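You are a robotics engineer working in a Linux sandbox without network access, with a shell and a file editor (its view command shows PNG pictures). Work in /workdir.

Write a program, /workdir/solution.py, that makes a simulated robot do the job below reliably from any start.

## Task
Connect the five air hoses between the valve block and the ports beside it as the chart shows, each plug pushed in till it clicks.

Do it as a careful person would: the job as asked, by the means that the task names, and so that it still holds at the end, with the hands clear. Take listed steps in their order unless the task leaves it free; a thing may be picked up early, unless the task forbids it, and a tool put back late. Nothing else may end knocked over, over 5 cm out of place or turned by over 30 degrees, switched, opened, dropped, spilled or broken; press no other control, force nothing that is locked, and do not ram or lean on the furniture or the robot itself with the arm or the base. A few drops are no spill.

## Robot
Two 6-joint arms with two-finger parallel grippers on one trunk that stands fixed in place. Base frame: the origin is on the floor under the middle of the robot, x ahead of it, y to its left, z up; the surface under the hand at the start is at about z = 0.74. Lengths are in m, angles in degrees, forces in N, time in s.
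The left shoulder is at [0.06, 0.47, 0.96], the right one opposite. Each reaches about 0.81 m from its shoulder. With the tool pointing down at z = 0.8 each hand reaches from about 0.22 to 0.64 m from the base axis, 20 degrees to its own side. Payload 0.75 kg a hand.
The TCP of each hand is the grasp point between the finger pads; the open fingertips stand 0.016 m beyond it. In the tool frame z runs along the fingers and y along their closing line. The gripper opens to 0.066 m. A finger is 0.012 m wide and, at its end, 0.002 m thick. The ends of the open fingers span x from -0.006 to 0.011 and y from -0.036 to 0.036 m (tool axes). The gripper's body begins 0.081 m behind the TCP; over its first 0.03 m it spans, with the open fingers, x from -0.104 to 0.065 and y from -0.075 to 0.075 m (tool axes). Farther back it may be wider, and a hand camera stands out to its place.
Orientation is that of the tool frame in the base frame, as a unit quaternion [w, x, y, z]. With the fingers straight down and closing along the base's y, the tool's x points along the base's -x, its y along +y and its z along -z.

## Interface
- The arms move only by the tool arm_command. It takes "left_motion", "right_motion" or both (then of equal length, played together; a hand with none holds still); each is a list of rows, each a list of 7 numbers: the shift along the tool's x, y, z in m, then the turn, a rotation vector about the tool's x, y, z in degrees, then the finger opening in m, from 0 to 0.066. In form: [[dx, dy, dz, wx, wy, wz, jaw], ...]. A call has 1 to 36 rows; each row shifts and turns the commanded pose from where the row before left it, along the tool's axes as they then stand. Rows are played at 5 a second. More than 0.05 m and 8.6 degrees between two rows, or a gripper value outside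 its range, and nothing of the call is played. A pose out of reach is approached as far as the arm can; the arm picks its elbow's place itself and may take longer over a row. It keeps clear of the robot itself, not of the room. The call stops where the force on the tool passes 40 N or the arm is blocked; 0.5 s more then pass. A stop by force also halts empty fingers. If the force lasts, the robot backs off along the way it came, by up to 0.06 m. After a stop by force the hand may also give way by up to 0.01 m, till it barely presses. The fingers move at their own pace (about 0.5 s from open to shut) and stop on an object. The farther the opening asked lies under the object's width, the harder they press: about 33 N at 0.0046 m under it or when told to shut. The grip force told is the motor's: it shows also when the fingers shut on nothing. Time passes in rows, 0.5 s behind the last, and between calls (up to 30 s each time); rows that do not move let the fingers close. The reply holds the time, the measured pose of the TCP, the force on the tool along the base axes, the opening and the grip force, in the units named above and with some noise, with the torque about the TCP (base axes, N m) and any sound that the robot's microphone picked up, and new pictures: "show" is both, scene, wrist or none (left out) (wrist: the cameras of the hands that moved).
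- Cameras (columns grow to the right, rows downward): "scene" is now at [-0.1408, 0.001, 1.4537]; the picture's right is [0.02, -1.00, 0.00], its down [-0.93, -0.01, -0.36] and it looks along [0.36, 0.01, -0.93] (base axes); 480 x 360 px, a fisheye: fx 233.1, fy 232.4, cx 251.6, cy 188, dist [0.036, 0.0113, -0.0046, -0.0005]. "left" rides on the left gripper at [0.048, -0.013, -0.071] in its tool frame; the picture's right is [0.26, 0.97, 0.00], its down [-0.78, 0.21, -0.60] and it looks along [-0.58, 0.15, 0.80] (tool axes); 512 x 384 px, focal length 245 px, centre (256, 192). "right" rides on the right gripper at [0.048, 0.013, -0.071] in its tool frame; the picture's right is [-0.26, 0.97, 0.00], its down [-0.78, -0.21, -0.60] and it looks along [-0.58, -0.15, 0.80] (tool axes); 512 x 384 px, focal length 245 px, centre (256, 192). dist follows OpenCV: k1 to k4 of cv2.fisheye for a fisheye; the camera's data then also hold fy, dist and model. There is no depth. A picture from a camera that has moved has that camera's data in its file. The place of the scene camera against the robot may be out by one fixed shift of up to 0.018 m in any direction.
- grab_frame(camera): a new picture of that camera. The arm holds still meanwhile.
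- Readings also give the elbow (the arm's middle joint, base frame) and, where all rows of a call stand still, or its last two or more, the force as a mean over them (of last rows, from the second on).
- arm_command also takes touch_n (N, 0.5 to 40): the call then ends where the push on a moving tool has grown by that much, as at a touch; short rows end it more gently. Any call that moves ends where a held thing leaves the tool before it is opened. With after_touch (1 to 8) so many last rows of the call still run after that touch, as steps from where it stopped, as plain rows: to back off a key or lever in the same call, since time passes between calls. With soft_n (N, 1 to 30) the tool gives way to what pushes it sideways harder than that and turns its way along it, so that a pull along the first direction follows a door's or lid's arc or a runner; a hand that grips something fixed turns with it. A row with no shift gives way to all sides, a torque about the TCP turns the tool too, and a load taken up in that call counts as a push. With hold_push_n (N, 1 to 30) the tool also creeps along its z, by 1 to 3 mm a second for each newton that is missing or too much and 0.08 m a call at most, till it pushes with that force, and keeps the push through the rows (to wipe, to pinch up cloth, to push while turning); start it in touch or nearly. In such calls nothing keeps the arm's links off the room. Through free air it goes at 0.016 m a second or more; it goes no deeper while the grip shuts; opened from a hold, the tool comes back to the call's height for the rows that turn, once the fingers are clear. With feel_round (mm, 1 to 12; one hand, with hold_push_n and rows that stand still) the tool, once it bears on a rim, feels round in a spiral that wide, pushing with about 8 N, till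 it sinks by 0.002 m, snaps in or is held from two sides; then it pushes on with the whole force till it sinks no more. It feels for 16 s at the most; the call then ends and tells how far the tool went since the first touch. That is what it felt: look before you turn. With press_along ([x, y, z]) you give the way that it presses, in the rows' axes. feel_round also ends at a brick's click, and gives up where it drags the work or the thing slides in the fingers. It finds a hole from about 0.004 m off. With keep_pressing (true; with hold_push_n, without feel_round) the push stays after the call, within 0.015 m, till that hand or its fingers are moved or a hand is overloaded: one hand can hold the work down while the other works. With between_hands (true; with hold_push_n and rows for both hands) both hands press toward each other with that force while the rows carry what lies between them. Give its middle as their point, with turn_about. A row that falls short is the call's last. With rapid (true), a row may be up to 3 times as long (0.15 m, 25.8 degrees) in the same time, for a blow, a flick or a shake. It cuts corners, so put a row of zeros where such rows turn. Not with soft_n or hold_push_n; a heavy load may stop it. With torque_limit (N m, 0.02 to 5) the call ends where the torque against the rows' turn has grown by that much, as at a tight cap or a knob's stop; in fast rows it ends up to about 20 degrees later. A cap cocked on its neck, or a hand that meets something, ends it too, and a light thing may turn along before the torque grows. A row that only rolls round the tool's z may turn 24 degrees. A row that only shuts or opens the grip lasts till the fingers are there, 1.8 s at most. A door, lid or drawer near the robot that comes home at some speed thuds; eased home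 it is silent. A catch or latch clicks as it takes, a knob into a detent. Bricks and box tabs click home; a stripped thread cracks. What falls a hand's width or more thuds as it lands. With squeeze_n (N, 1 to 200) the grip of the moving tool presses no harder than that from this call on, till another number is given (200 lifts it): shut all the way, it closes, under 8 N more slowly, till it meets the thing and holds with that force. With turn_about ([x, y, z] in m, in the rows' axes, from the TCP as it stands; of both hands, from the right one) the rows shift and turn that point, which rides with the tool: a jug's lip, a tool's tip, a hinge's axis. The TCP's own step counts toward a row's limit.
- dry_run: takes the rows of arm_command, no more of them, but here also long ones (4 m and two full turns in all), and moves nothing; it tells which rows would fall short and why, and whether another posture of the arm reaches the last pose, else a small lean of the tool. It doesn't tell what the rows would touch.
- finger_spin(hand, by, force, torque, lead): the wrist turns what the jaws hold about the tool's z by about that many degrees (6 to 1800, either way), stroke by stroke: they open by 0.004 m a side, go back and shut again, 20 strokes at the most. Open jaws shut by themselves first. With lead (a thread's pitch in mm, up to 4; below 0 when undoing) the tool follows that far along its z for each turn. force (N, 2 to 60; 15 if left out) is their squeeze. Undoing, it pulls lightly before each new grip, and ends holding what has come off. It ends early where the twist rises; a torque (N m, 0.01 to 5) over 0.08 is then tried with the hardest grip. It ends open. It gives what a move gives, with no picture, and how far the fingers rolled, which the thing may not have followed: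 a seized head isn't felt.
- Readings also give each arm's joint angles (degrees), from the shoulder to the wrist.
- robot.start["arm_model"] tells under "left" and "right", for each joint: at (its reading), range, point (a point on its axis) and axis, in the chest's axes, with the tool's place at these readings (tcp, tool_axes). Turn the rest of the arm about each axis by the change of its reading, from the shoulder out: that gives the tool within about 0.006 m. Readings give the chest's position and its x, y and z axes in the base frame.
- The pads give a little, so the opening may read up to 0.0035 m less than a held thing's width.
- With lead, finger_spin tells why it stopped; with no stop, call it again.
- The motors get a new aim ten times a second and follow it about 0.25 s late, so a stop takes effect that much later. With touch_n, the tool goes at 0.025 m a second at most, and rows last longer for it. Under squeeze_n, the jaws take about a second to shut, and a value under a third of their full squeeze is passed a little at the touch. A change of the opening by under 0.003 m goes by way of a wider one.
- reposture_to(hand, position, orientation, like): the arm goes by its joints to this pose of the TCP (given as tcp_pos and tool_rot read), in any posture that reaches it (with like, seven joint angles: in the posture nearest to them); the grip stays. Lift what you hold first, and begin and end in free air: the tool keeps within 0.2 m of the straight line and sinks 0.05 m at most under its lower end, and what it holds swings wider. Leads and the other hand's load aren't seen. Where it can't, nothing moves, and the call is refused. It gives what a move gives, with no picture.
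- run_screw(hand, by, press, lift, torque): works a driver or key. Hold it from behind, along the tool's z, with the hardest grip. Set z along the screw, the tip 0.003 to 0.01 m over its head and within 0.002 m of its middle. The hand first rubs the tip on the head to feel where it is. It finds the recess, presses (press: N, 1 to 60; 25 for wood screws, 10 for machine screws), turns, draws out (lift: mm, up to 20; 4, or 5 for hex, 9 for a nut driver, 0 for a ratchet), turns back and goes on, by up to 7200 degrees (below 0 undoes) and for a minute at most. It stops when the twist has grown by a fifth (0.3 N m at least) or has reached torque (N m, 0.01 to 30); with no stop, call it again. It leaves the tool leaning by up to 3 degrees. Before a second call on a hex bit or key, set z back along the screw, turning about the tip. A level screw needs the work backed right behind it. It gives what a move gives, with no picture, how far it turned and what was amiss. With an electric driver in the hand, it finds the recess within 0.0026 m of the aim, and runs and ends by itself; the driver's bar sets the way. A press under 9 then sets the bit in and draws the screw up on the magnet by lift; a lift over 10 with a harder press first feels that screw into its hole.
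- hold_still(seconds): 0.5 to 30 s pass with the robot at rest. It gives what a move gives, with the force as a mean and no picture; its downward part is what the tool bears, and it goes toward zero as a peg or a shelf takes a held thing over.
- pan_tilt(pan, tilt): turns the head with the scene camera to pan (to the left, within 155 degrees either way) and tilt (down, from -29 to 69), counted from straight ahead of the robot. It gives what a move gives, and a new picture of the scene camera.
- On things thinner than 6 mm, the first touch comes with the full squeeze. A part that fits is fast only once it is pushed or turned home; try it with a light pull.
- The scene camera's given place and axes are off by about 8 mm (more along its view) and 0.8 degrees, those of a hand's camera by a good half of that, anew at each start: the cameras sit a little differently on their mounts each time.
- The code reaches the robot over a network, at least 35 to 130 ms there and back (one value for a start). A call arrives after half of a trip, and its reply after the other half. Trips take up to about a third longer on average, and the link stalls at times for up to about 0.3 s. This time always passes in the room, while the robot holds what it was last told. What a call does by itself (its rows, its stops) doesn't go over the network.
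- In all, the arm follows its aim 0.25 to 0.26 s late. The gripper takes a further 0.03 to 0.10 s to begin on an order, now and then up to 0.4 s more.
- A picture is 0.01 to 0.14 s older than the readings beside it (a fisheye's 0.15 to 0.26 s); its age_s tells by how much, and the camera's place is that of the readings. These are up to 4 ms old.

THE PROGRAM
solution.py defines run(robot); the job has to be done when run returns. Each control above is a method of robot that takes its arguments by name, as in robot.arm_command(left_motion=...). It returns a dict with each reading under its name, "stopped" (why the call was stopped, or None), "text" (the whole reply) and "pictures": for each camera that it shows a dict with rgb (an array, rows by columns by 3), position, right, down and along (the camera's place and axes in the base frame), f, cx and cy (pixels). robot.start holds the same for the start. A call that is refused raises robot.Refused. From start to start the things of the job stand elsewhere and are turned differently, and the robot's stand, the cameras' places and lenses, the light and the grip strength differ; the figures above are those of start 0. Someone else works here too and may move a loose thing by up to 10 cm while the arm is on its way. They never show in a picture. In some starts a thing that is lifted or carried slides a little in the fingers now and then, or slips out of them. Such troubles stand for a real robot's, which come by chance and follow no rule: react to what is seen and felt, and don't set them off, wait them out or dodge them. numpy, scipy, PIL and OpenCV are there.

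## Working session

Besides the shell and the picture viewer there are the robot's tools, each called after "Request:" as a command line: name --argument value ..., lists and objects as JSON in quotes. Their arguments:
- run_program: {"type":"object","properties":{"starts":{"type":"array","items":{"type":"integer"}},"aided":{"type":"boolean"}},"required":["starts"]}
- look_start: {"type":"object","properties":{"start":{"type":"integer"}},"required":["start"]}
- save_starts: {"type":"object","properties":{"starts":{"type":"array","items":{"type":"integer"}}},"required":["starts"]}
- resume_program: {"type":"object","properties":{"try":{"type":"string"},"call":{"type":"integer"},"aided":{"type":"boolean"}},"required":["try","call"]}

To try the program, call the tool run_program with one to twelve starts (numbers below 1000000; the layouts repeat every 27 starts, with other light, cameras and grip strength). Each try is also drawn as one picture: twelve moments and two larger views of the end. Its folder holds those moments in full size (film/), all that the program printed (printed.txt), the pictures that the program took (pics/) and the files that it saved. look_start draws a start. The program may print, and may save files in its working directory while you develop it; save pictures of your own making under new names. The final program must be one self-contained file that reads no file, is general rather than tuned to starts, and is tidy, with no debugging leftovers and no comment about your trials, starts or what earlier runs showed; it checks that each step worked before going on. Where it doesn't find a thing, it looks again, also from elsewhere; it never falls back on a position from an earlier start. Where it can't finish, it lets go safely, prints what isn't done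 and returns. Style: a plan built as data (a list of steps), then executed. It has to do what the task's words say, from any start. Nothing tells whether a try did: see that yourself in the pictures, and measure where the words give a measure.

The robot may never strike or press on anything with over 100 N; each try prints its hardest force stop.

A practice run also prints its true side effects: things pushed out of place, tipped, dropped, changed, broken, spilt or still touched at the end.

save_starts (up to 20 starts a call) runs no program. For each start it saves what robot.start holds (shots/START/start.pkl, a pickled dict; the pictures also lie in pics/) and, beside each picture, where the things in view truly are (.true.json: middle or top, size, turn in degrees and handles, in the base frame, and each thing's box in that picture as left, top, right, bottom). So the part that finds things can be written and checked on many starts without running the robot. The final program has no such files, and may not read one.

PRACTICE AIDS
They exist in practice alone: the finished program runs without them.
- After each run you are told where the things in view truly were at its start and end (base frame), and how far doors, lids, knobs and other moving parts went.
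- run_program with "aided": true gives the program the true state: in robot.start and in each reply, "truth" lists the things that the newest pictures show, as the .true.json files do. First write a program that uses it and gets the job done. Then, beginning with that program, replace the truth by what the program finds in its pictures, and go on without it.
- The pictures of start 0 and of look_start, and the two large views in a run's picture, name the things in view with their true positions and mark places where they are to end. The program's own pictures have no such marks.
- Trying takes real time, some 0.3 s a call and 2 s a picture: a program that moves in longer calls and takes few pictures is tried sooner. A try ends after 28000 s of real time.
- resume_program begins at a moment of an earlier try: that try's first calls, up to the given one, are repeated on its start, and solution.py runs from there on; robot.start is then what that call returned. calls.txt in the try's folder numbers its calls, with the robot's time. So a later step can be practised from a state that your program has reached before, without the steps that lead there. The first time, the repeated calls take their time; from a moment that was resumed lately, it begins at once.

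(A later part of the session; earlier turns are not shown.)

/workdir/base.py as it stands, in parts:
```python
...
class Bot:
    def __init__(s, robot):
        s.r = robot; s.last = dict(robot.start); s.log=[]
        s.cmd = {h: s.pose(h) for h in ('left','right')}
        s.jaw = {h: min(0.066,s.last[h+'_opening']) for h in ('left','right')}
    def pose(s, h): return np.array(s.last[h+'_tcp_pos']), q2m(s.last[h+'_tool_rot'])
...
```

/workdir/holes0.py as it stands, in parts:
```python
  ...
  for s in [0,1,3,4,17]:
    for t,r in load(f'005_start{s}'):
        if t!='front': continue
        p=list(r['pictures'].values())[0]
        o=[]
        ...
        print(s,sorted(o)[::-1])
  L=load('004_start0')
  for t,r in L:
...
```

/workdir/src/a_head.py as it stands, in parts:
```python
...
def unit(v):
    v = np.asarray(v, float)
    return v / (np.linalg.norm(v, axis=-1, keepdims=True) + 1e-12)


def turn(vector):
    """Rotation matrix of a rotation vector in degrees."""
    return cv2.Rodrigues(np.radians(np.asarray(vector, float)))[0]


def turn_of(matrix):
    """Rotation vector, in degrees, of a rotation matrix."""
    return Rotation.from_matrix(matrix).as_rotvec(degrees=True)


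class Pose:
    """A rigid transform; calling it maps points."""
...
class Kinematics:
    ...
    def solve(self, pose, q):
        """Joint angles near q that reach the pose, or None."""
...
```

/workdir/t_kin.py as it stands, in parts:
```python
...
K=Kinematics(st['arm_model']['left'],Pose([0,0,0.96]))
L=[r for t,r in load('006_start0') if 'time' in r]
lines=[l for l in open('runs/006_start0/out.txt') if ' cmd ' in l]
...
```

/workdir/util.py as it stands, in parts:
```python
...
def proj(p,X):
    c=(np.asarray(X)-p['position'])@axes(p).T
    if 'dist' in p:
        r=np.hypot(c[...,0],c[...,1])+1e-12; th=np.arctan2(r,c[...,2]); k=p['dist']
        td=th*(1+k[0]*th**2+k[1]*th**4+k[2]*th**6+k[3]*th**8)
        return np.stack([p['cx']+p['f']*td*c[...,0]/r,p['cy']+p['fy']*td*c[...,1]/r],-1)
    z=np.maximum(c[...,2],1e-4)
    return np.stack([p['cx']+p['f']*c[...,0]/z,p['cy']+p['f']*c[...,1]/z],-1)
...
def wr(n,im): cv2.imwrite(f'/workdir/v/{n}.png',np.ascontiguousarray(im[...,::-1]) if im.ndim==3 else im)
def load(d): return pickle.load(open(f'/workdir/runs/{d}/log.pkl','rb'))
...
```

View /workdir/v/a.png

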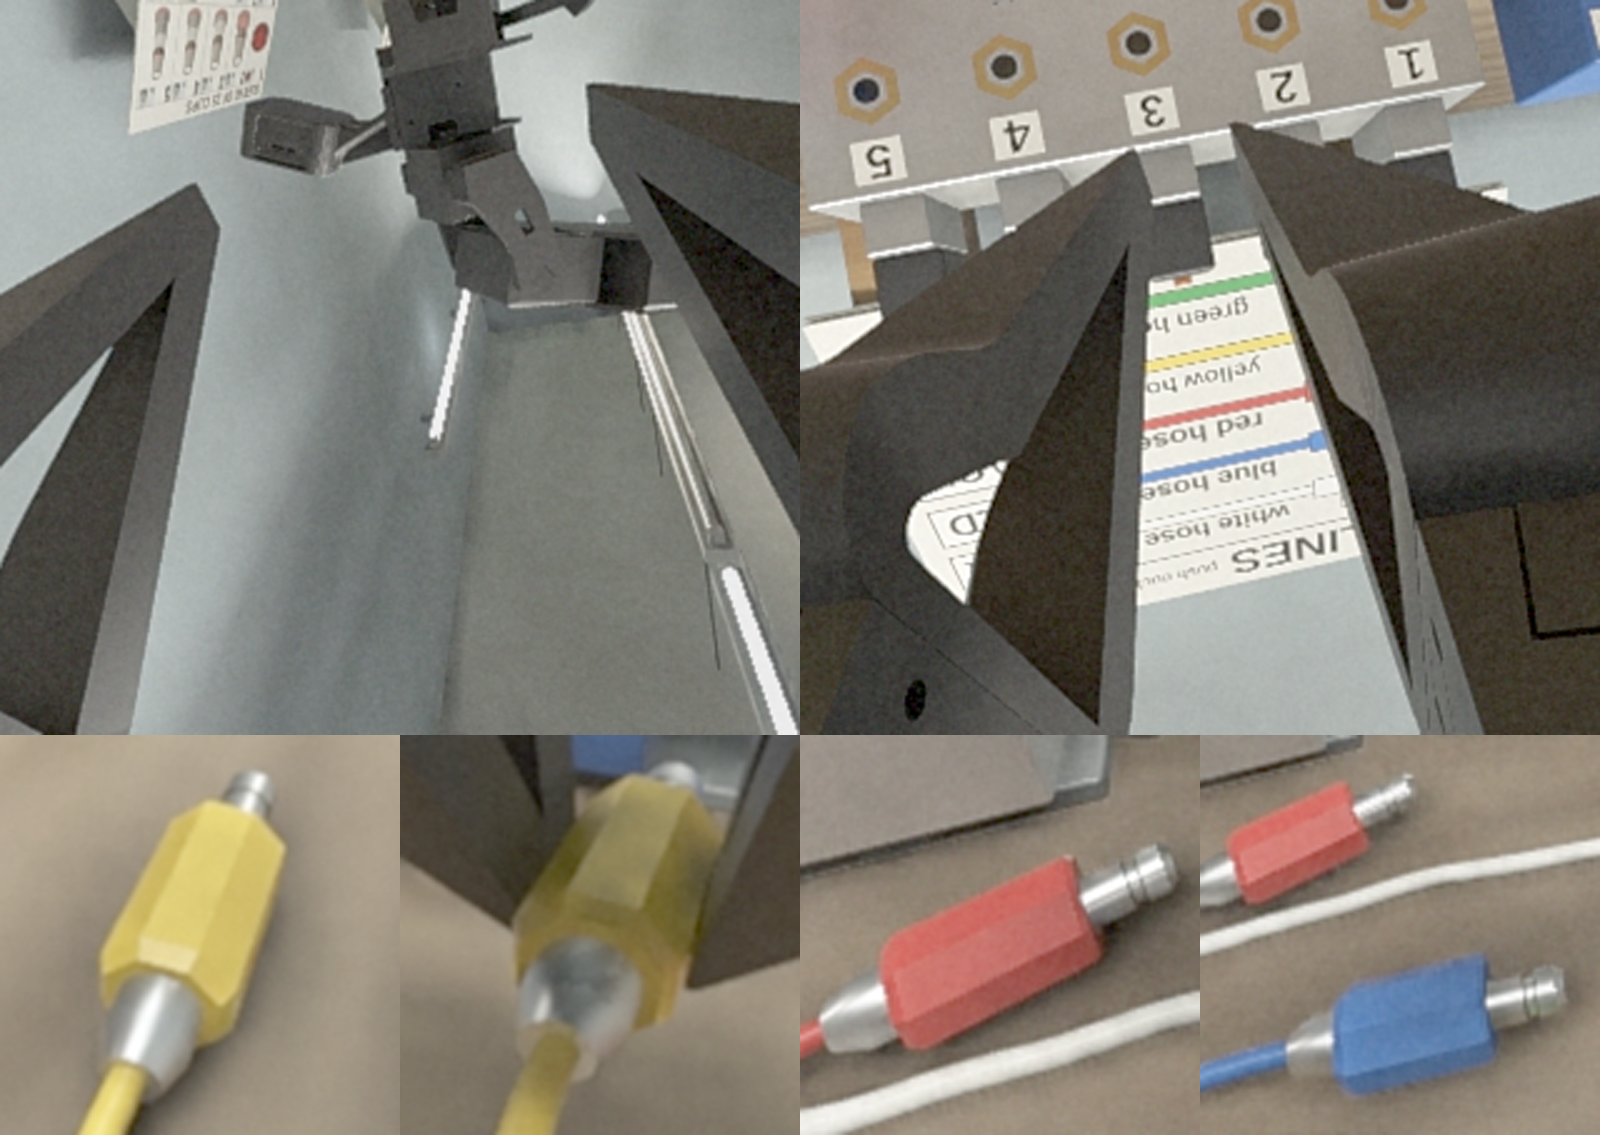

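```bash
cd /workdir; cat > src/b_view.py <<'E'


# ---------------------------------------------------------------- pictures

BRIGHT, DARK, ANY = np.full(3, 1 / 3), np.full(3, -1 / 3), np.zeros(3)


class View:
    """A picture with the pose of its camera in the base frame."""

    def __init__(self, picture):
        self.data = picture
        self.rgb = cv2.GaussianBlur(np.asarray(picture["rgb"], np.float32), (0, 0), 0.6)
        axes = np.array([picture["right"], picture["down"], picture["along"]]).T
        self.pose = Pose(picture["position"], Rotation.from_matrix(axes).as_matrix())
        self.focal = np.array([picture["f"], picture.get("fy", picture["f"])])
        self.centre = np.array([picture["cx"], picture["cy"]]) - 0.5
        self.hidden = np.zeros(self.rgb.shape[:2], np.uint8)

    def project(self, points):
        c = self.pose.inv()(points)
        if "dist" in self.data:
            r = np.hypot(c[..., :1], c[..., 1:2]) + 1e-12
            angle = np.arctan2(r, c[..., 2:])
            bent = angle * np.polyval([*self.data["dist"][::-1], 1], angle ** 2)
            return self.centre + self.focal * c[..., :2] * bent / r
        return self.centre + self.focal * c[..., :2] / np.maximum(c[..., 2:], 1e-3)

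    def rays(self, pixels):
        flat = (np.asarray(pixels, float) - self.centre) / self.focal
        return unit(np.concatenate([flat, np.ones_like(flat[..., :1])], -1)) @ self.pose.R.T

    def read(self, pixels, image=None):
        """Interpolated values of the picture, or of an image of its size."""
        image = self.rgb if image is None else image
        grid = np.clip(pixels, -9, 9999).astype(np.float32).reshape(len(pixels), -1, 2)
        values = cv2.remap(image, grid, None, cv2.INTER_LINEAR, borderMode=cv2.BORDER_REPLICATE)
        return values.reshape(pixels.shape[:-1] + image.shape[2:])

    def shows(self, pixels):
        """Whether pixels lie in the picture and clear of the fingers."""
        size = np.array(self.hidden.shape[::-1])
        inside = ((pixels > 2) & (pixels < size - 3)).all(-1)
        index = np.clip(np.rint(pixels), 0, size - 1).astype(int)
        return inside & (self.hidden[index[..., 1], index[..., 0]] == 0)


def ring_edges(corners, tint):
    """Edges (from, to, tint) round a polygon that runs clockwise in the picture."""
    return [(a, b, tint) for a, b in zip(corners, np.roll(corners, -1, 0))]


def edge_samples(view, pose, edges, spacing=2.5):
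    """Points along model edges, with their outward normals in the picture and their tints."""
    a, b, tint = (np.array(column, float) for column in zip(*edges))
    run = view.project(pose(b)) - view.project(pose(a))
    count = np.clip(np.rint(np.linalg.norm(run, axis=1) / spacing), 1, 60).astype(int)
    edge = np.repeat(np.arange(len(a)), count)
    share = np.concatenate([(np.arange(n) + 0.5) / n for n in count])[:, None]
    points = a[edge] + (b - a)[edge] * share
    run = unit(view.project(pose(points + (b - a)[edge] * 0.01)) - view.project(pose(points)))
    return points, np.c_[run[:, 1], -run[:, 0]], tint[edge]


def edge_peaks(view, pixels, normals, tints, reach):
    """Offsets and strengths of the steps met along each normal.

    A tint weighs the log colour channels: by it the inside has to exceed the outside."""
    offsets = np.arange(-reach - 2.5, reach + 2.6, 0.5)
    line = pixels[:, None] + offsets[None, :, None] * normals[:, None]
    side = (normals[:, ::-1] * [1, -1])[:, None]
    colour = sum(view.read(line + k * side) for k in (-1, 0, 1)) / 3
    slope = np.linalg.norm(colour[:, 6:-2] - colour[:, 2:-6], axis=2)
    log = np.log(colour + 8)
    change = np.einsum("nkc,nc->nk", log[:, :-10] - log[:, 10:], tints)
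    gate = np.where(tints.any(1)[:, None], np.clip(change / 0.2, 0, 1), 1)
    before, here, after = slope[:, :-2], slope[:, 1:-1], slope[:, 2:]
    contrast = here / (colour[:, 5:-5].mean(2) + 25)
    strength = gate * contrast ** 2 / (contrast ** 2 + 0.12 ** 2) * ((here >= before) & (here > after))
    shift = 0.25 * (after - before) / np.maximum(2 * here - before - after, 1e-6)
    return offsets[5:-5] + np.clip(shift, -0.25, 0.25), strength


def fit_outline(view, outline, expected, spread, start=None, pivot=None, reaches=(5, 3, 2)):
    """Moves a model till its outline lies on edges of the picture.

    The pose may leave the expected one by about `spread` (three shifts and three turns, in the
    axes of `pivot`). Returns the pose and, for each point of the outline, how well it is met."""
    pivot = pivot or expected
    pose, spread, met = start or expected, np.array(spread, float), np.zeros(0)
    for reach in reaches:
        points, normals, tints = outline(view, pose)
        if len(points) < 8:
            return pose, np.zeros(1)
        pixels = view.project(pose(points))
        offsets, strength = edge_peaks(view, pixels, normals, tints, reach)

        def moved(state):
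            return pivot * Pose(state[:3], turn(state[3:])) * pivot.inv() * expected

        def across(state):
            return ((view.project(moved(state)(points)) - pixels) * normals).sum(1)

        local = pivot.inv() * pose * expected.inv() * pivot
        state = np.r_[local.p, turn_of(local.R)]
        slopes = np.array([across(state + step * 0.01) * 100 for step in np.diag(spread)]).T
        for width in np.geomspace(0.6 * reach, 0.7, 6):
            miss = offsets - across(state)[:, None]
            weight = strength * np.exp(-0.5 * (miss / width) ** 2)
            miss = (weight * miss).sum(1) / (weight.sum(1) + 1e-9)
            met = weight.max(1)
            weighted = slopes.T * met / 1.5
            state += spread * np.linalg.solve(weighted @ slopes + np.eye(6), weighted @ miss - state / spread)
        pose = moved(state)
    return pose, met
E
cat > src/c_fingers.py <<'E'


# ---------------------------------------------------------------- the fingers

# Silhouette of one finger in the tool frame; y counts outward from its pad.
FINGER_EDGE = np.array([[-0.0150, 0.0, -0.03], [-0.0050, 0.0, 0.016],
                        [0.0050, 0.0, 0.016], [0.0050, 0.001, 0.016], [0.0120, 0.012, -0.02]])
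FINGER_ROOT = np.array([[x, y, z] for x, z in ((-0.015, -0.03), (0.012, -0.02), (0.021, -0.038), (-0.01, -0.09))
                        for y in (0, 0.03)])


def finger_points(points, opening, side):
    return (points + [0, opening / 2, 0]) * [1, side, 1]


def finger_outline(opening):
    def outline(view, pose):
        edges = []
        for side in (1, -1):
            chain = finger_points(FINGER_EDGE, opening, side)[::side]
            edges += [(a, b, DARK) for a, b in zip(chain, chain[1:])]
        points, normals, tints = edge_samples(view, pose, edges)
        seen = view.shows(view.project(pose(points)))
        return points[seen], normals[seen], tints[seen]
    return outline


def finger_mask(view, tool, opening):
    mask = np.zeros_like(view.hidden)
    for side in (1, -1):
        for part in (FINGER_EDGE, FINGER_ROOT):
            pixels = np.clip(view.project(tool(finger_points(part, opening, side))), -2e4, 2e4)
            cv2.fillConvexPoly(mask, cv2.convexHull(np.rint(pixels).astype(np.int32)), 1)
    return mask
E
cat > lib.py <<'E'
import glob,sys
for _f in sorted(glob.glob('/workdir/src/*.py')): exec(compile(open(_f).read(),_f,'exec'))
from util import grid,wr,load,txt,pickle
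from base import q2m
def draw(view,sets,box=None,sc=3,gam=0.7,up=True):
    "sets: list of (points3d, colour)"
    im=(255*(np.asarray(view.data['rgb'])/255.)**gam).astype(np.uint8)
    x0,y0,x1,y1=box or (0,0,im.shape[1],im.shape[0])
    im=cv2.warpAffine(im,np.array([[sc,0,(0.5-x0)*sc-0.5],[0,sc,(0.5-y0)*sc-0.5]],float),(int((x1-x0)*sc),int((y1-y0)*sc)),flags=cv2.INTER_CUBIC)
    for P,c in sets:
        if len(P)==0: continue
        for u in (view.project(P)-[x0,y0]+0.5)*sc-0.5:
            if np.abs(u).max()<1e4: cv2.circle(im,(int(round(u[0])),int(round(u[1]))),1 if sc>1.6 else 0,c,-1)
    return np.ascontiguousarray(im[::-1,::-1]) if up else im
def around(view,p,r=50):
    u=np.rint(view.project(p)).astype(int); return (u[0]-r,u[1]-r,u[0]+r,u[1]+r)
def shape_step(items,get,set_,sig,eps=1e-7):
    "items: (view,outline,pose,expected,spread,pivot). One Gauss-Newton step on shared shape parameters."
    x=np.array(get(),float); n=len(x); H=np.diag(1/np.array(sig)**2.); g=np.zeros(n); rs=[]
    for view,outline,pose,expected,spread,pivot in items:
        pivot=pivot or expected; spread=np.array(spread,float)
        set_(x); P,N,T=outline(view,pose)
        if len(P)<10: continue
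        u=view.project(pose(P)); off,st=edge_peaks(view,u,N,T,3)
        w=st*np.exp(-0.5*(off/1.2)**2); miss=(w*off).sum(1)/(w.sum(1)+1e-9); w=w.max(1)
        J=[]
        try:
            for k in range(n):
                set_(x+np.eye(n)[k]*eps); J.append(((view.project(pose(outline(view,pose)[0]))-u)*N).sum(1)/eps)
        except ValueError: continue
        finally: set_(x)
        if np.abs(J).max()>1e5: continue
        loc=pivot.inv()*pose*expected.inv()*pivot; s=np.r_[loc.p,turn_of(loc.R)]
        for d in np.diag(spread):
            t=s+d*0.01; J.append(((view.project((pivot*Pose(t[:3],turn(t[3:]))*pivot.inv()*expected)(P))-u)*N).sum(1)*100)
        J=np.array(J); A=(J*w)@J.T; b=(J*w)@miss; A[n:,n:]+=np.eye(6); b[n:]-=s/spread
        S=A[:n,n:]@np.linalg.inv(A[n:,n:]); H+=A[:n,:n]-S@A[n:,:n]; g+=b[:n]-S@b[n:]; rs.append((np.sqrt((w*miss**2).sum()/w.sum()),w.mean()))
    x=x+np.linalg.solve(H,g); set_(x); print('n',len(rs),'rms,met',np.mean(rs,0),'x',(x*1000).round(2)); return x
E
cat > t_fin.py <<'E'
exec(open('lib.py').read())
# triangulate hand-picked corners
L=load('006_start0'); v=View([r for t,r in L if t=='shape'][0]['pictures']['right'])
MOUNT={'left':Pose([.048,-.0127,-.071],turn([-31.1415,-23.9304,72.4488])),'right':Pose([.048,.0127,-.071],turn([-25.6268,-33.3646,100.8322]))}
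v.pose=MOUNT['right']
def at(u,y):
    d=v.rays(np.array(u)/2.5+[100,90]); return (v.pose.p+d*(y-v.pose.p[1])/d[1])*1000
print(at((130,733),-.033),at((219,228),-.033),at((196,182),-.033)); print(at((800,530),.033),at((590,143),.033),at((588,85),.033))
data=[]
for s in [0,1,2,3,4,5,7,11,12,17,24]:
    for t,r in load(f'005_start{s}'):
        if t in('top','front'):
            h=list(r['pictures'])[0]; v=View(r['pictures'][h]); v.pose=MOUNT[h]; data.append([s,h,v,r[h+'_opening'],None])
def coarse(v,op):
    best=None
    g=np.log(cv2.GaussianBlur(v.rgb.mean(2),(0,0),1.5)+10)
    P,N,T=finger_outline(op)(v,Pose()); P,N=P[::3],N[::3]
    S=np.stack(np.meshgrid(*[np.arange(-.01,.0101,.001)]*3),-1).reshape(-1,1,3)
    u=v.project(P+S); sc=np.clip(v.read(u+3*N,g)-v.read(u-3*N,g),-.3,.7).mean(1)-0.002*((S[:,0]/.004)**2).sum(1)
    return Pose(S[sc.argmax(),0])
sp=[.003]*3+[.4]*3
for it in range(9):
    for d in data:
        if it in(0,4): d[4]=coarse(d[2],d[3])
        d[4],met=fit_outline(d[2],finger_outline(d[3]),Pose(),sp,d[4],MOUNT[d[1]],reaches=(8,4,2))
    def get(): return FINGER_EDGE.ravel()[idx]
    def set_(x): FINGER_EDGE.ravel()[idx]=x
    idx=[0,1,3,4,5,6,7,8,9,10,12,13]
    shape_step([(d[2],finger_outline(d[3]),d[4],Pose(),sp,MOUNT[d[1]]) for d in data],get,set_,[.003]*12)
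for d in data[:18]:
    m=MOUNT[d[1]].inv()*d[4].inv()*MOUNT[d[1]]; print(d[0],d[1],d[3],(m.p*1000).round(1),turn_of(m.R).round(2),(d[4]([0,0,.01])*1000).round(1))
wr('a',grid([draw(d[2],[(d[4](finger_outline(d[3])(d[2],d[4])[0]),(0,255,0))],sc=1) for d in data[12:18]],3))
print(repr(FINGER_EDGE.round(5)))
E
python3 t_fin.py
```

```text
[-19.9935 -33.     -49.7054] [ -4.3656 -33.      20.7397] [  5.3109 -33.      21.0485]
[ -7.4037  33.     -44.0342] [-4.5019 33.     20.9104] [ 6.3701 33.     19.2795]
n 66 rms,met [0.5808 0.6947] x [-12.62   0.84  -3.2    0.34  17.11   7.34   0.42  17.21   6.88   2.47  15.76  12.26]
n 66 rms,met [0.5236 0.6599] x [-11.87   1.21  -1.58  -0.04  16.14   8.39   0.31  17.05   8.26   2.15  17.14  12.61]
n 66 rms,met [0.4396 0.7194] x [-12.57   1.67  -1.32  -0.18  15.58   8.4    0.2   16.55   8.29   1.87  16.95  13.18]
n 66 rms,met [0.3895 0.77  ] x [-14.11   2.43  -1.67  -0.06  15.64   8.05   0.28  16.42   8.     1.9   16.24  14.63]
n 66 rms,met [0.353  0.8293] x [-17.07   3.71  -2.83   0.37  16.49   7.01   0.68  17.18   7.27   2.27  14.81  17.06]
n 66 rms,met [0.3153 0.859 ] x [-18.68   4.37  -3.     0.3   16.57   6.88   0.56  17.18   7.08   2.28  14.33  17.91]
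n 66 rms,met [0.2767 0.8788] x [-19.29   4.64  -2.72   0.07  16.02   7.17   0.26  16.45   7.06   2.15  14.25  17.96]
n 66 rms,met [0.2436 0.8887] x [-19.41   4.71  -2.61  -0.    15.74   7.26   0.17  16.12   7.04   2.08  14.22  17.95]
n 66 rms,met [0.2384 0.8897] x [-19.4    4.72  -2.58  -0.02  15.65   7.28   0.15  16.02   7.04   2.05  14.21  17.93]
0 left 0.066 [-0.7 -0.1  2. ] [0.39 0.18 0.06] [0.6 0.2 8. ]
0 left 0.066 [-0.6 -0.1  2. ] [0.4  0.15 0.03] [0.6 0.2 7.9]
0 left 0.0154 [-0.2 -0.9  4.8] [ 0.3  -0.05  0.05] [ 1.7 -0.1  5.4]
0 right 0.066 [-0.3  1.7 -5.4] [-0.13 -0.05  0.38] [-1.7 -0.1 15.5]
0 right 0.066 [-0.4  1.8 -5.4] [-0.07  0.01  0.38] [-1.7 -0.1 15.5]
0 right 0.0158 [-0.5  1.7 -4.8] [0.01 0.02 0.28] [-1.6  0.1 14.8]
1 left 0.066 [ -7.2  -0.2 -10.1] [ 0.32  0.35 -0.16] [-4.8  8.1 17.7]
1 left 0.066 [ -7.   -0.2 -10.1] [ 0.28  0.24 -0.22] [-4.7  8.1 17.7]
1 left 0.0158 [-5.9 -1.9 -4.5] [0.04 0.01 0.48] [-2.6  6.7 12.5]
1 right 0.066 [-2.7 -0.4 -3.1] [ 0.04 -0.15  0.13] [-2.9  2.3 12.2]
1 right 0.066 [-2.7 -0.4 -3.1] [ 0.09 -0.14  0.14] [-2.9  2.3 12.2]
1 right 0.0158 [-2.9 -0.3 -3.5] [ 0.13 -0.09  0.07] [-3.2  2.3 12.5]
2 left 0.066 [ 0.1  3.  -8.6] [-0.21 -0.22  0.18] [-2.2  0.9 18.8]
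2 left 0.066 [ 0.1  3.  -8.5] [-0.2  -0.23  0.15] [-2.2  0.9 18.8]
2 left 0.0161 [-0.2  2.9 -7.6] [-0.08 -0.03 -0.08] [-2.   0.8 17.9]
2 right 0.066 [2.7 1.1 6.5] [-0.15  0.04 -0.09] [ 5.5 -1.4  5.6]
2 right 0.066 [2.7 1.2 6.5] [-0.09  0.06 -0.09] [ 5.5 -1.4  5.6]
2 right 0.0162 [2.5 1.2 6.5] [-0.05  0.12 -0.12] [ 5.5 -1.3  5.5]
array([[-0.0194,  0.0047, -0.03  ],
       [-0.0026, -0.    ,  0.0157],
       [ 0.0073,  0.0001,  0.016 ],
       [ 0.007 ,  0.0021,  0.016 ],
       [ 0.0142,  0.0179, -0.02  ]])
```

View /workdir/v/a.png

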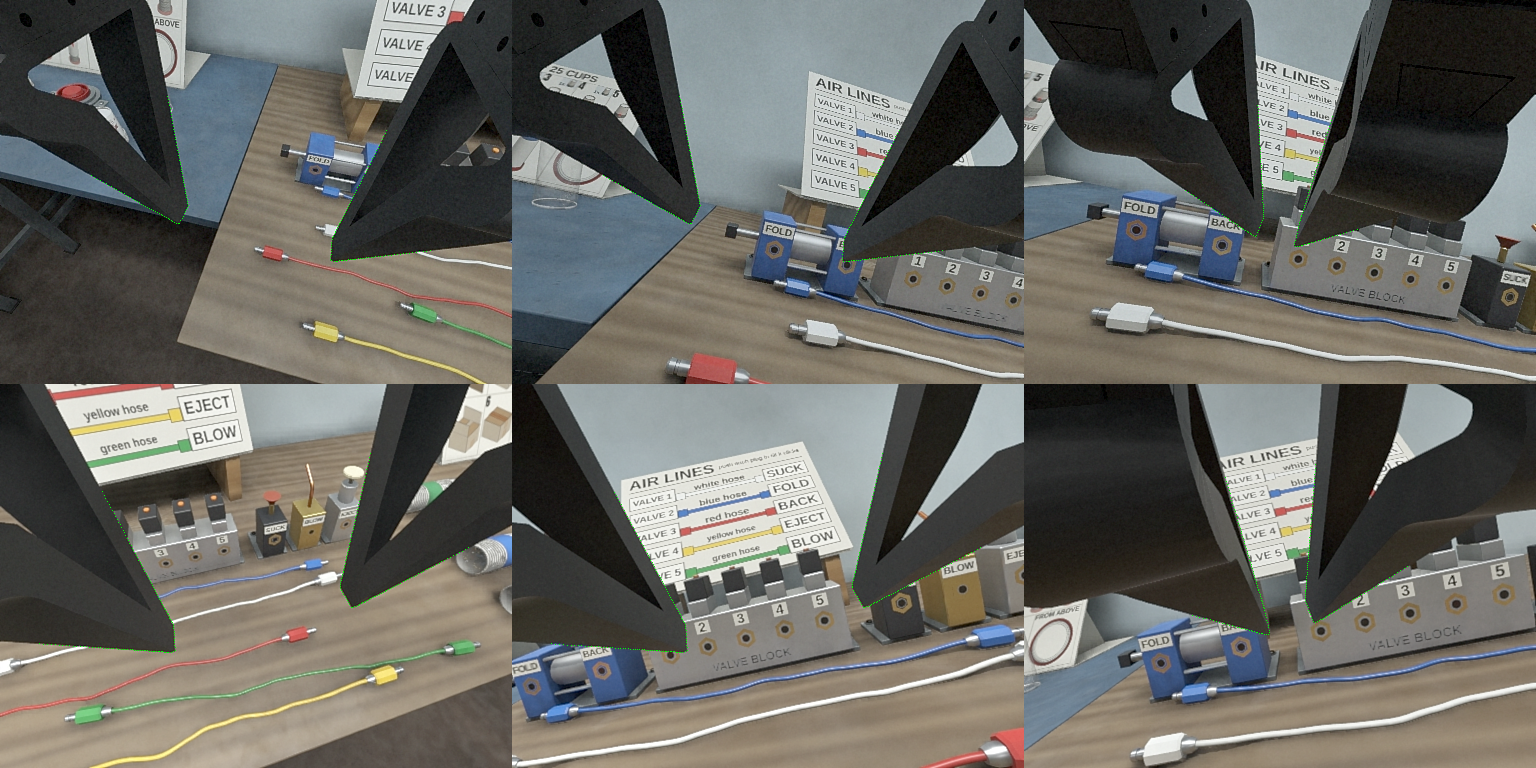

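```bash
cd /workdir; python3 - <<'E'
import re
s=open('src/c_fingers.py').read()
s=re.sub(r"FINGER_EDGE = .*?\]\]\)\n","""FINGER_EDGE = np.array([[-0.0194, 0.0047, -0.03], [-0.0026, 0.0, 0.0157],
                        [0.0073, 0.0001, 0.016], [0.0070, 0.0021, 0.016], [0.0142, 0.0179, -0.02]])
""",s,1,re.S)
open('src/c_fingers.py','w').write(s)
s=open('src/b_view.py').read()
s=s.replace("""        self.hidden = np""","""        self.bend = 0.0
        self.hidden = np""")
s=s.replace("""        return self.centre + self.focal * c[..., :2] / np.maximum(c[..., 2:], 1e-3)
""","""        flat = c[..., :2] / np.maximum(c[..., 2:], 1e-3)
        return self.centre + self.focal * flat * self.bulge(flat)

    def bulge(self, flat):
        return 1 + self.bend * np.minimum((flat ** 2).sum(-1, keepdims=True), 2.5)
""")
s=s.replace("""        flat = (np.asarray(pixels, float) - self.centre) / self.focal
""","""        flat = seen = (np.asarray(pixels, float) - self.centre) / self.focal
        for _ in range(6):
            flat = seen / self.bulge(flat)
""")
open('src/b_view.py','w').write(s)
E
cat > src/d_panel.py <<'E'


# ---------------------------------------------------------------- the row of ports
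# Its frame sits in the mouth of the middle valve: x into the block, y to the left, z up.

PORT_NAMES = ["FOLD", "BACK", "1", "2", "3", "4", "5", "SUCK", "BLOW", "EJECT"]
PORT_Y = np.array([0.276, 0.182, 0.092, 0.046, 0.0, -0.046, -0.092, -0.176, -0.242, -0.308])
DIM = np.array([0.0044, 0.0120, 0.0165, 0.0315, 0.008, 0.019, 0.036, -0.0395, 0.021, 0.118, 0.020])
BRASS = np.array([0.7, 0.2, -0.9])


def port_place(name):
    return Y * PORT_Y[PORT_NAMES.index(name)]


def face_polygon(y, radius, corners):
    angle = np.arange(corners) * 2 * np.pi / corners
    return np.c_[0 * angle, y - radius * np.sin(angle), radius * np.cos(angle)]


def face_rectangle(y, half, low, high):
    return np.array([[0, y + half, high], [0, y - half, high], [0, y - half, low], [0, y + half, low]])


def panel_outline(taken=()):
    """Edges of the faces, labels and free ports."""
    def outline(view, pose):
        HOLE, NUT, LOW, HIGH, DIGIT, WORD, TOP, FOOT, CAP, VALVE, POST = DIM
        edges = ring_edges(face_rectangle(0, VALVE, FOOT, TOP), ANY)
        for name, y in zip(PORT_NAMES, PORT_Y):
            edges += ring_edges(face_rectangle(y, DIGIT if name.isdigit() else WORD, LOW, HIGH), BRIGHT)
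            if not name.isdigit():
                edges += ring_edges(face_rectangle(y, CAP if y > 0 else POST, FOOT, 0.012), ANY)[1:]
            if name not in taken:
                edges += ring_edges(face_polygon(y, HOLE, 16), DARK)
                if name != "BLOW":
                    edges += ring_edges(face_polygon(y, NUT, 6), BRASS)
        points, normals, tints = edge_samples(view, pose, edges)
        seen = view.shows(view.project(pose(points))) & (view.pose.inv()(pose(points))[:, 2] > 0.03)
        return points[seen], normals[seen], tints[seen]
    return outline


def find_holes(view, panel, low, high):
    """Pixels of dark holes ringed with brass, within a (y, z) window of the faces."""
    step = 0.001
    z, y = np.mgrid[low[1]:high[1]:step, low[0]:high[0]:step]
    pixels = view.project(panel(np.dstack([0 * y, y, z])))
    face = np.log(cv2.GaussianBlur(view.read(pixels), (0, 0), 1.3) + 8)
    seen = view.shows(pixels)
    shifts = np.rint(face_polygon(0, 0.0086, 12)[:, :0:-1] / step).astype(int)
    ring = np.array([np.roll(face, -shift, (0, 1)) for shift in shifts])
    counts = np.array([np.roll(seen, -shift, (0, 1)) for shift in shifts])
    darker = np.clip((ring[..., 0] - face[..., 0]) / 0.9, -1, 1.3)
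    warmer = np.clip((ring - face) @ BRASS / 0.3, -1, 1.3)
    total = np.maximum(counts.sum(0), 7)
    score = np.minimum((darker * counts).sum(0), (warmer * counts).sum(0) * 1.3) / total * seen
    score += 0.1 * (darker * counts).sum(0) / total
    peaks = np.argwhere((score == ndi.maximum_filter(score, 15)) & (score > 0.6))
    peaks = sorted(peaks, key=lambda at: -score[tuple(at)])[:14]
    return np.array([pixels[tuple(at)] for at in peaks]).reshape(-1, 2)


def fit_points(view, points, pixels, expected, spread, pivot):
    """The likeliest pose that puts points on pixels, and how unlikely it is."""
    spread, state = np.array(spread, float), np.zeros(6)

    def moved(state):
        return pivot * Pose(state[:3] * spread[:3], turn(state[3:] * spread[3:])) * pivot.inv() * expected

    def miss(state):
        return (pixels - view.project(moved(state)(points))).ravel() / 2.5

    for _ in range(3):
        slopes = np.array([(miss(state) - miss(state + step)) * 100 for step in np.eye(6) / 100])
        state += np.linalg.solve(slopes @ slopes.T + np.eye(6), slopes @ miss(state) - state)
    return moved(state), state @ state + miss(state) @ miss(state)


def face_agreement(view, panel):
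    """How well the faces under the ports show their colours: blue, grey, black, brass, grey."""
    pixels = view.project(panel(np.c_[0 * PORT_Y, PORT_Y, 0 * PORT_Y - 0.018]))
    colour = np.log(view.read(pixels) + 8)
    warmth = colour[:, 0] - colour[:, 2]
    kind = np.where(warmth < -0.5, -1, np.where(warmth > 0.65, 1, 0))
    wanted = np.array([-1, -1, 0, 0, 0, 0, 0, 0, 1, 0])
    return (np.where(kind == wanted, 0.3, -1.0) * view.shows(pixels)).sum()


def search_panel(view, expected, spread, pivot):
    """The row of ports in a wide view, when its place is known only roughly; or None."""
    holes = find_holes(view, expected, (-0.42, -0.06), (0.40, 0.06))
    ports = np.outer(PORT_Y, Y)
    guess = view.project(expected(ports))
    best, best_score = None, 2.5
    for hole in holes:
        for first in np.flatnonzero(np.linalg.norm(guess - hole, axis=1) < 150):
            pose = fit_points(view, ports[[first]], hole[None], expected, spread, pivot)[0]
            pairs, cost = {first: hole}, 0.0
            for port in np.argsort(np.abs(PORT_Y - PORT_Y[first]))[1:]:
                gaps = np.linalg.norm(holes - view.project(pose(ports[port])), axis=1)
                if gaps.min() < 22:
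                    trial = {**pairs, port: holes[gaps.argmin()]}
                    found = fit_points(view, ports[list(trial)], np.array(list(trial.values())), expected, spread, pivot)
                    if len(pairs) == 1 or found[1] < cost + 12:
                        pairs, (pose, cost) = trial, found
            score = len(pairs) + face_agreement(view, pose) - cost / 12
            if len(pairs) >= 3 and score > best_score:
                best, best_score = pose, score
    if best is None:
        return None
    pose, met = fit_outline(view, panel_outline(), expected, spread, best, pivot, (6, 4, 3, 2))
    return pose if met.mean() > 0.3 else None
E
cat > t_pan.py <<'E'
exec(open('lib.py').read())
import time
OFF={0:(0,0),1:(0,.1),2:(.05,-.1),3:(0,0),4:(0,0),5:(0,-.05),7:(0,-.1),11:(0,-.05),12:(0,-.1),17:(0,.1),24:(.05,-.1)}
MOUNT={'left':Pose([.048,-.0127,-.071],turn([-31.1415,-23.9304,72.4488])),'right':Pose([.048,.0127,-.071],turn([-25.6268,-33.3646,100.8322]))}
def coarse(v,op):
    g=np.log(cv2.GaussianBlur(v.rgb.mean(2),(0,0),1.5)+10)
    P,N,T=finger_outline(op)(v,Pose()); P,N=P[::3],N[::3]
    S=np.stack(np.meshgrid(*[np.arange(-.012,.0121,.001)]*3),-1).reshape(-1,1,3)
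    u=v.project(P+S); sc=np.clip(v.read(u+3*N,g)-v.read(u-3*N,g),-.3,.7).mean(1)-0.002*((S[:,0]/.004)**2).sum(1)
    return Pose(S[sc.argmax(),0])
fs=[.004]*3+[.5]*3; ps=[.015]*3+[4]*3
cams={}
for s in OFF:
    logs=load(f'005_start{s}')+([('front',r) for t,r in load('004_start0')[:-1] if r['pictures'] and 'scene' not in r['pictures']] if s==0 else [])
    for t,r in logs:
        if t in('top','front'):
            h=list(r['pictures'])[0]; v=View(r['pictures'][h]); rep=v.pose; v.pose=MOUNT[h]; op=r[h+'_opening']
            f,met=fit_outline(v,finger_outline(op),Pose(),fs,coarse(v,op),MOUNT[h],reaches=(8,4,2))
            cams.setdefault((s,h),[]).append([v,finger_outline(op),f,Pose(),fs,MOUNT[h]])
            if t=='top': continue
            v=View(r['pictures'][h]); tool=rep*MOUNT[h].inv(); v.pose=tool*f.inv()*MOUNT[h]
            v.hidden=cv2.dilate(finger_mask(v,tool,op),np.ones((9,9)))
            ex=Pose([0.52+OFF[s][0],-0.02+OFF[s][1],0.78]); t0=time.time()
            p=search_panel(v,ex,ps,Pose(tool.p))
            if p is None: print('fail',s,h,len(find_holes(v,ex,(-.42,-.06),(.4,.06)))); continue
            cams[s,h].append([v,panel_outline(),p,ex,ps,Pose(tool.p)])
def lens_step(items):
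    n=4; sig=np.array([.03,.05,4,4]); v0=items[0][0]; x=np.r_[v0.focal[0]/245.2-1,v0.bend,v0.centre-[255.5,191.5]]
    def setl(x):
        for it in items: it[0].focal=np.full(2,245.2*(1+x[0])); it[0].bend=x[1]; it[0].centre=x[2:]+[255.5,191.5]
    H=np.diag(1/sig**2); g=-x/sig**2
    for view,outline,pose,expected,spread,pivot in items:
        spread=np.array(spread); P,N,T=outline(view,pose); u=view.project(pose(P)); off,st=edge_peaks(view,u,N,T,5)
        w=st*np.exp(-0.5*(off/2)**2); miss=(w*off).sum(1)/(w.sum(1)+1e-9); w=w.max(1); J=[]
        for k in range(n):
            setl(x+np.eye(n)[k]*1e-4); J.append(((view.project(pose(P))-u)*N).sum(1)*1e4)
        setl(x)
        loc=pivot.inv()*pose*expected.inv()*pivot; s=np.r_[loc.p,turn_of(loc.R)]
        for d in np.diag(spread):
            t=s+d*0.01; J.append(((view.project((pivot*Pose(t[:3],turn(t[3:]))*pivot.inv()*expected)(P))-u)*N).sum(1)*100)
        J=np.array(J); A=(J*w)@J.T; b=(J*w)@miss; A[n:,n:]+=np.eye(6); b[n:]-=s/spread
        S=A[:n,n:]@np.linalg.inv(A[n:,n:]); H+=A[:n,:n]-S@A[n:,:n]; g+=b[:n]-S@b[n:]
    x=x+np.linalg.solve(H,g); setl(x); return x,np.sqrt(np.diag(np.linalg.inv(H)))
def refit():
    for items in cams.values():
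        for it in items: it[2],met=fit_outline(it[0],it[1],it[3],it[4],it[2],it[5],(5,3))
idx=[0,1,3,4,5,6,7,8,9,10,12,13]; pi=[0,1,7,8,9]
def setf(x): FINGER_EDGE.ravel()[idx]=x
def setp(x): PORT_Y[pi]=x[:5]; DIM[:]=x[5:]
for k in range(8):
    lens={c:lens_step(items) for c,items in cams.items()}; refit()
    A=[it for items in cams.values() for it in items]
    if k>1:
        shape_step([it for it in A if it[4] is fs],lambda:FINGER_EDGE.ravel()[idx],setf,[.003]*12)
        shape_step([it for it in A if it[4] is ps],lambda:np.r_[PORT_Y[pi],DIM],setp,[.003]*16); refit()
for c,items in cams.items():
    print(c,lens[c][0].round(3),'mountz',[round(float(it[2].p[2])*1000,1) for it in items if it[4] is fs][:3],end=' ')
    for it in [it for it in items if it[4] is ps][:2]:
        E=it[5].inv()*it[3]*it[2].inv()*it[5]; print('|',(E.p*1000).round(0),turn_of(E.R).round(1),end='')
    print()
print(lens[c][1])
P=[it for it in A if it[4] is ps]
def dr(it):
    im=draw(it[0],[(it[2](it[1](it[0],it[2])[0]),(0,255,0))],sc=1.5); m=cv2.resize(it[0].hidden,None,fx=1.5,fy=1.5)[::-1,::-1]>0; im[m,0]=120; return im
wr('a',grid([dr(P[i]) for i in (5,7,12,13)],2))
E
time python3 t_pan.py
```

```text
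fail 0 left 14
fail 0 right 14
fail 0 left 14
fail 0 left 12
fail 0 left 11
fail 0 right 7
fail 0 right 14
fail 12 left 14
fail 12 right 14
n 74 rms,met [0.234  0.8915] x [-19.17   4.73  -2.32  -0.02  15.47   7.51   0.16  15.86   7.25   2.    14.36  17.91]
n 43 rms,met [0.4538 0.8002] x [ 273.12  180.07 -177.66 -244.21 -310.98    4.28   11.86   16.69   31.56    8.3    18.88   36.01  -39.24   20.47  117.65   20.08]
n 74 rms,met [0.2318 0.8916] x [-19.07   4.74  -2.19  -0.02  15.35   7.58   0.18  15.79   7.35   1.93  14.43  17.91]
n 43 rms,met [0.3284 0.8514] x [ 272.04  179.35 -178.47 -245.2  -312.26    4.24   11.85   16.71   31.59    8.33   18.81   36.    -39.18   20.29  117.31   20.11]
n 73 rms,met [0.2306 0.891 ] x [-19.02   4.75  -2.1   -0.02  15.25   7.64   0.19  15.73   7.41   1.9   14.46  17.92]
n 42 rms,met [0.2991 0.8587] x [ 271.74  179.14 -178.72 -245.43 -312.47    4.22   11.85   16.7    31.59    8.33   18.79   35.99  -39.16   20.24  117.18   20.09]
n 74 rms,met [0.2305 0.8919] x [-18.95   4.75  -2.03  -0.02  15.17   7.7    0.19  15.66   7.47   1.88  14.5   17.91]
n 42 rms,met [0.2922 0.861 ] x [ 271.68  179.09 -178.8  -245.49 -312.47    4.23   11.85   16.71   31.59    8.33   18.77   35.98  -39.15   20.23  117.14   20.07]
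n 74 rms,met [0.2306 0.8923] x [-18.91   4.75  -1.98  -0.02  15.15   7.74   0.19  15.63   7.51   1.86  14.53  17.91]
n 43 rms,met [0.292  0.8607] x [ 271.66  179.06 -178.82 -245.48 -312.42    4.22   11.85   16.7    31.59    8.33   18.77   35.97  -39.15   20.23  117.13   20.06]
n 74 rms,met [0.2304 0.8922] x [-18.88   4.75  -1.95  -0.02  15.13   7.77   0.19  15.62   7.54   1.85  14.55  17.9 ]
n 43 rms,met [0.2915 0.8606] x [ 271.65  179.05 -178.83 -245.47 -312.39    4.22   11.85   16.7    31.59    8.33   18.76   35.96  -39.15   20.23  117.12   20.06]
(0, 'left') [-0.017 -0.    -1.77  -0.02 ] mountz [-2.8, -2.8, -5.3] | [19.  5.  7.] [ 0.6 -0.4  2.1]| [14.  8. -1.] [1.9 1.2 0.1]
(0, 'right') [-0.025 -0.004  1.337 -0.421] mountz [3.9, 3.9, 4.0] | [13. -2. -2.] [ 0.4  0.6 -1. ]| [ 8. -6. -6.] [-0.4 -0.6  0. ]
(1, 'left') [-0.051 -0.003 -1.445 -0.044] mountz [3.8, 3.8, 5.2] | [33. 25.  0.] [ 1.1 -0.1  5.1]| [29. 24. -5.] [1.7 1.1 4.1]
(1, 'right') [-0.019 -0.002  1.542 -0.601] mountz [1.1, 1.0, 1.9] | [  8. -18.  -5.] [ 5.   4.6 -8. ]| [ 10. -15.  -8.] [ 4.5  4.4 -5.5]
(2, 'left') [-0.027 -0.005  1.085 -0.441] mountz [7.1, 7.1, 7.2] | [ 2.  5. -4.] [-0.2  2.1  0.1]| [ 6.  1. -3.] [-0.2  1.6 -1.2]
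(2, 'right') [ 0.014 -0.005  0.162  1.82 ] mountz [-2.6, -2.6, -2.6] | [-9.  5. -1.] [1.9 2.7 0.6]| [-8.  9. -1.] [2.3 1.2 1.3]
(3, 'left') [-0.005 -0.005 -3.045  1.102] mountz [0.2, 0.1, 1.2] | [ 0. -7.  0.] [ 1.8 -0.1 -3. ]| [ 3. -9.  3.] [ 1.6 -0.4 -3.5]
(3, 'right') [ 0.014 -0.002  0.897 -0.174] mountz [-0.7, -0.7, 0.5] | [  7. -13.  -3.] [-0.4  1.7 -2. ]| [ 10. -10.  -5.] [-0.6  2.  -1. ]
(4, 'left') [ 0.001 -0.003 -1.159  0.877] mountz [-3.5, -3.5, -3.6] | [ -8. -17.   1.] [-1.5  0.6 -2.9]| [ -6. -18.   4.] [-2.  -0.8 -2.7]
(4, 'right') [-0.019 -0.003  1.761 -0.474] mountz [3.8, 3.8, 3.4] | [18. -7. -1.] [-0.6 -0.4 -1.9]| [16. -6. -3.] [-1.1 -0.1 -1.2]
(5, 'left') [-0.038 -0.003 -2.166 -2.077] mountz [4.8, 4.6, 5.6] | [ -7.   9. -27.] [-1.6 -0.2  0. ]| [ 2.  3. -8.] [ 1.5  1.8 -2.4]
(5, 'right') [-0.002 -0.002  0.235 -0.114] mountz [-3.9, -3.9, -3.0] | [ 2. 18.  4.] [-3.2 -2.   6.3]| [ 1. 17.  4.] [-3.7 -4.   6.6]
(7, 'left') [-0.003 -0.     0.085  1.295] mountz [-1.1, -1.1, 1.9] | [-1.  1.  0.] [ 1.5  0.9 -1.9]| [ 4. -1. -0.] [ 1.5  0.2 -2.5]
(7, 'right') [-0.042 -0.003  0.938 -0.696] mountz [2.5, -3.6, 4.2] | [-4.  9. -1.] [ 3.8  2.4 -2. ]| [ 4.  9. -3.] [2.4 0.5 0.3]
(11, 'left') [ 0.014 -0.003 -0.255  0.61 ] mountz [-6.4, -6.4, -5.8] | [-9. -2. -0.] [-2.2  2.  -0. ]| [-6. -5.  2.] [-2.4  1.4 -0.9]
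(11, 'right') [-0.014 -0.003  1.345 -0.17 ] mountz [1.5, 1.5, 0.6] | [10. -1. -2.] [-0.8  0.4  0.6]| [ 8.  1. -2.] [-0.7  0.5  0.6]
(12, 'left') [ 0.018 -0.001 -1.991  0.039] mountz [0.6, 0.5, 0.2] | [-0.  1. -0.] [ 0.4  0.  -0.3]
(12, 'right') [-0.002 -0.002  2.32   1.354] mountz [-0.0, 0.1, 2.5] | [ 6. -9. -3.] [ 0.4  2.9 -2.4]
(17, 'left') [ 0.009 -0.002 -1.891 -0.016] mountz [-2.8, -2.9, -3.2] | [ -2. -12.   2.] [-0.1 -0.1 -2.8]| [ -2. -14.   3.] [-0.2 -1.  -2.5]
(17, 'right') [ 0.009  0.    -0.031 -0.223] mountz [-1.2, -1.2, -1.1] | [ 13. -27.  -5.] [-1.1  1.9 -4.6]| [ 15. -23. -10.] [-1.5  2.8 -3.2]
(24, 'left') [-0.008 -0.006  1.088 -0.074] mountz [3.1, 3.0, 1.7] | [ 5. 17. -2.] [-0.1  2.   3.5]| [ 8. 14. -4.] [0.  2.2 2.2]
(24, 'right') [ 0.01  -0.005  0.634  0.687] mountz [-4.6, -4.7, -4.5] | [-0. -2. -1.] [-2.7  1.4  2.7]| [-0.  1. -2.] [-2.6  0.4  3.9]
[0.0113 0.0009 1.4738 0.9192]<stdin>:3: DeprecationWarning: 'count' is passed as positional argument

real	1m22.982s
user	1m19.658s
sys	0m4.040s
```

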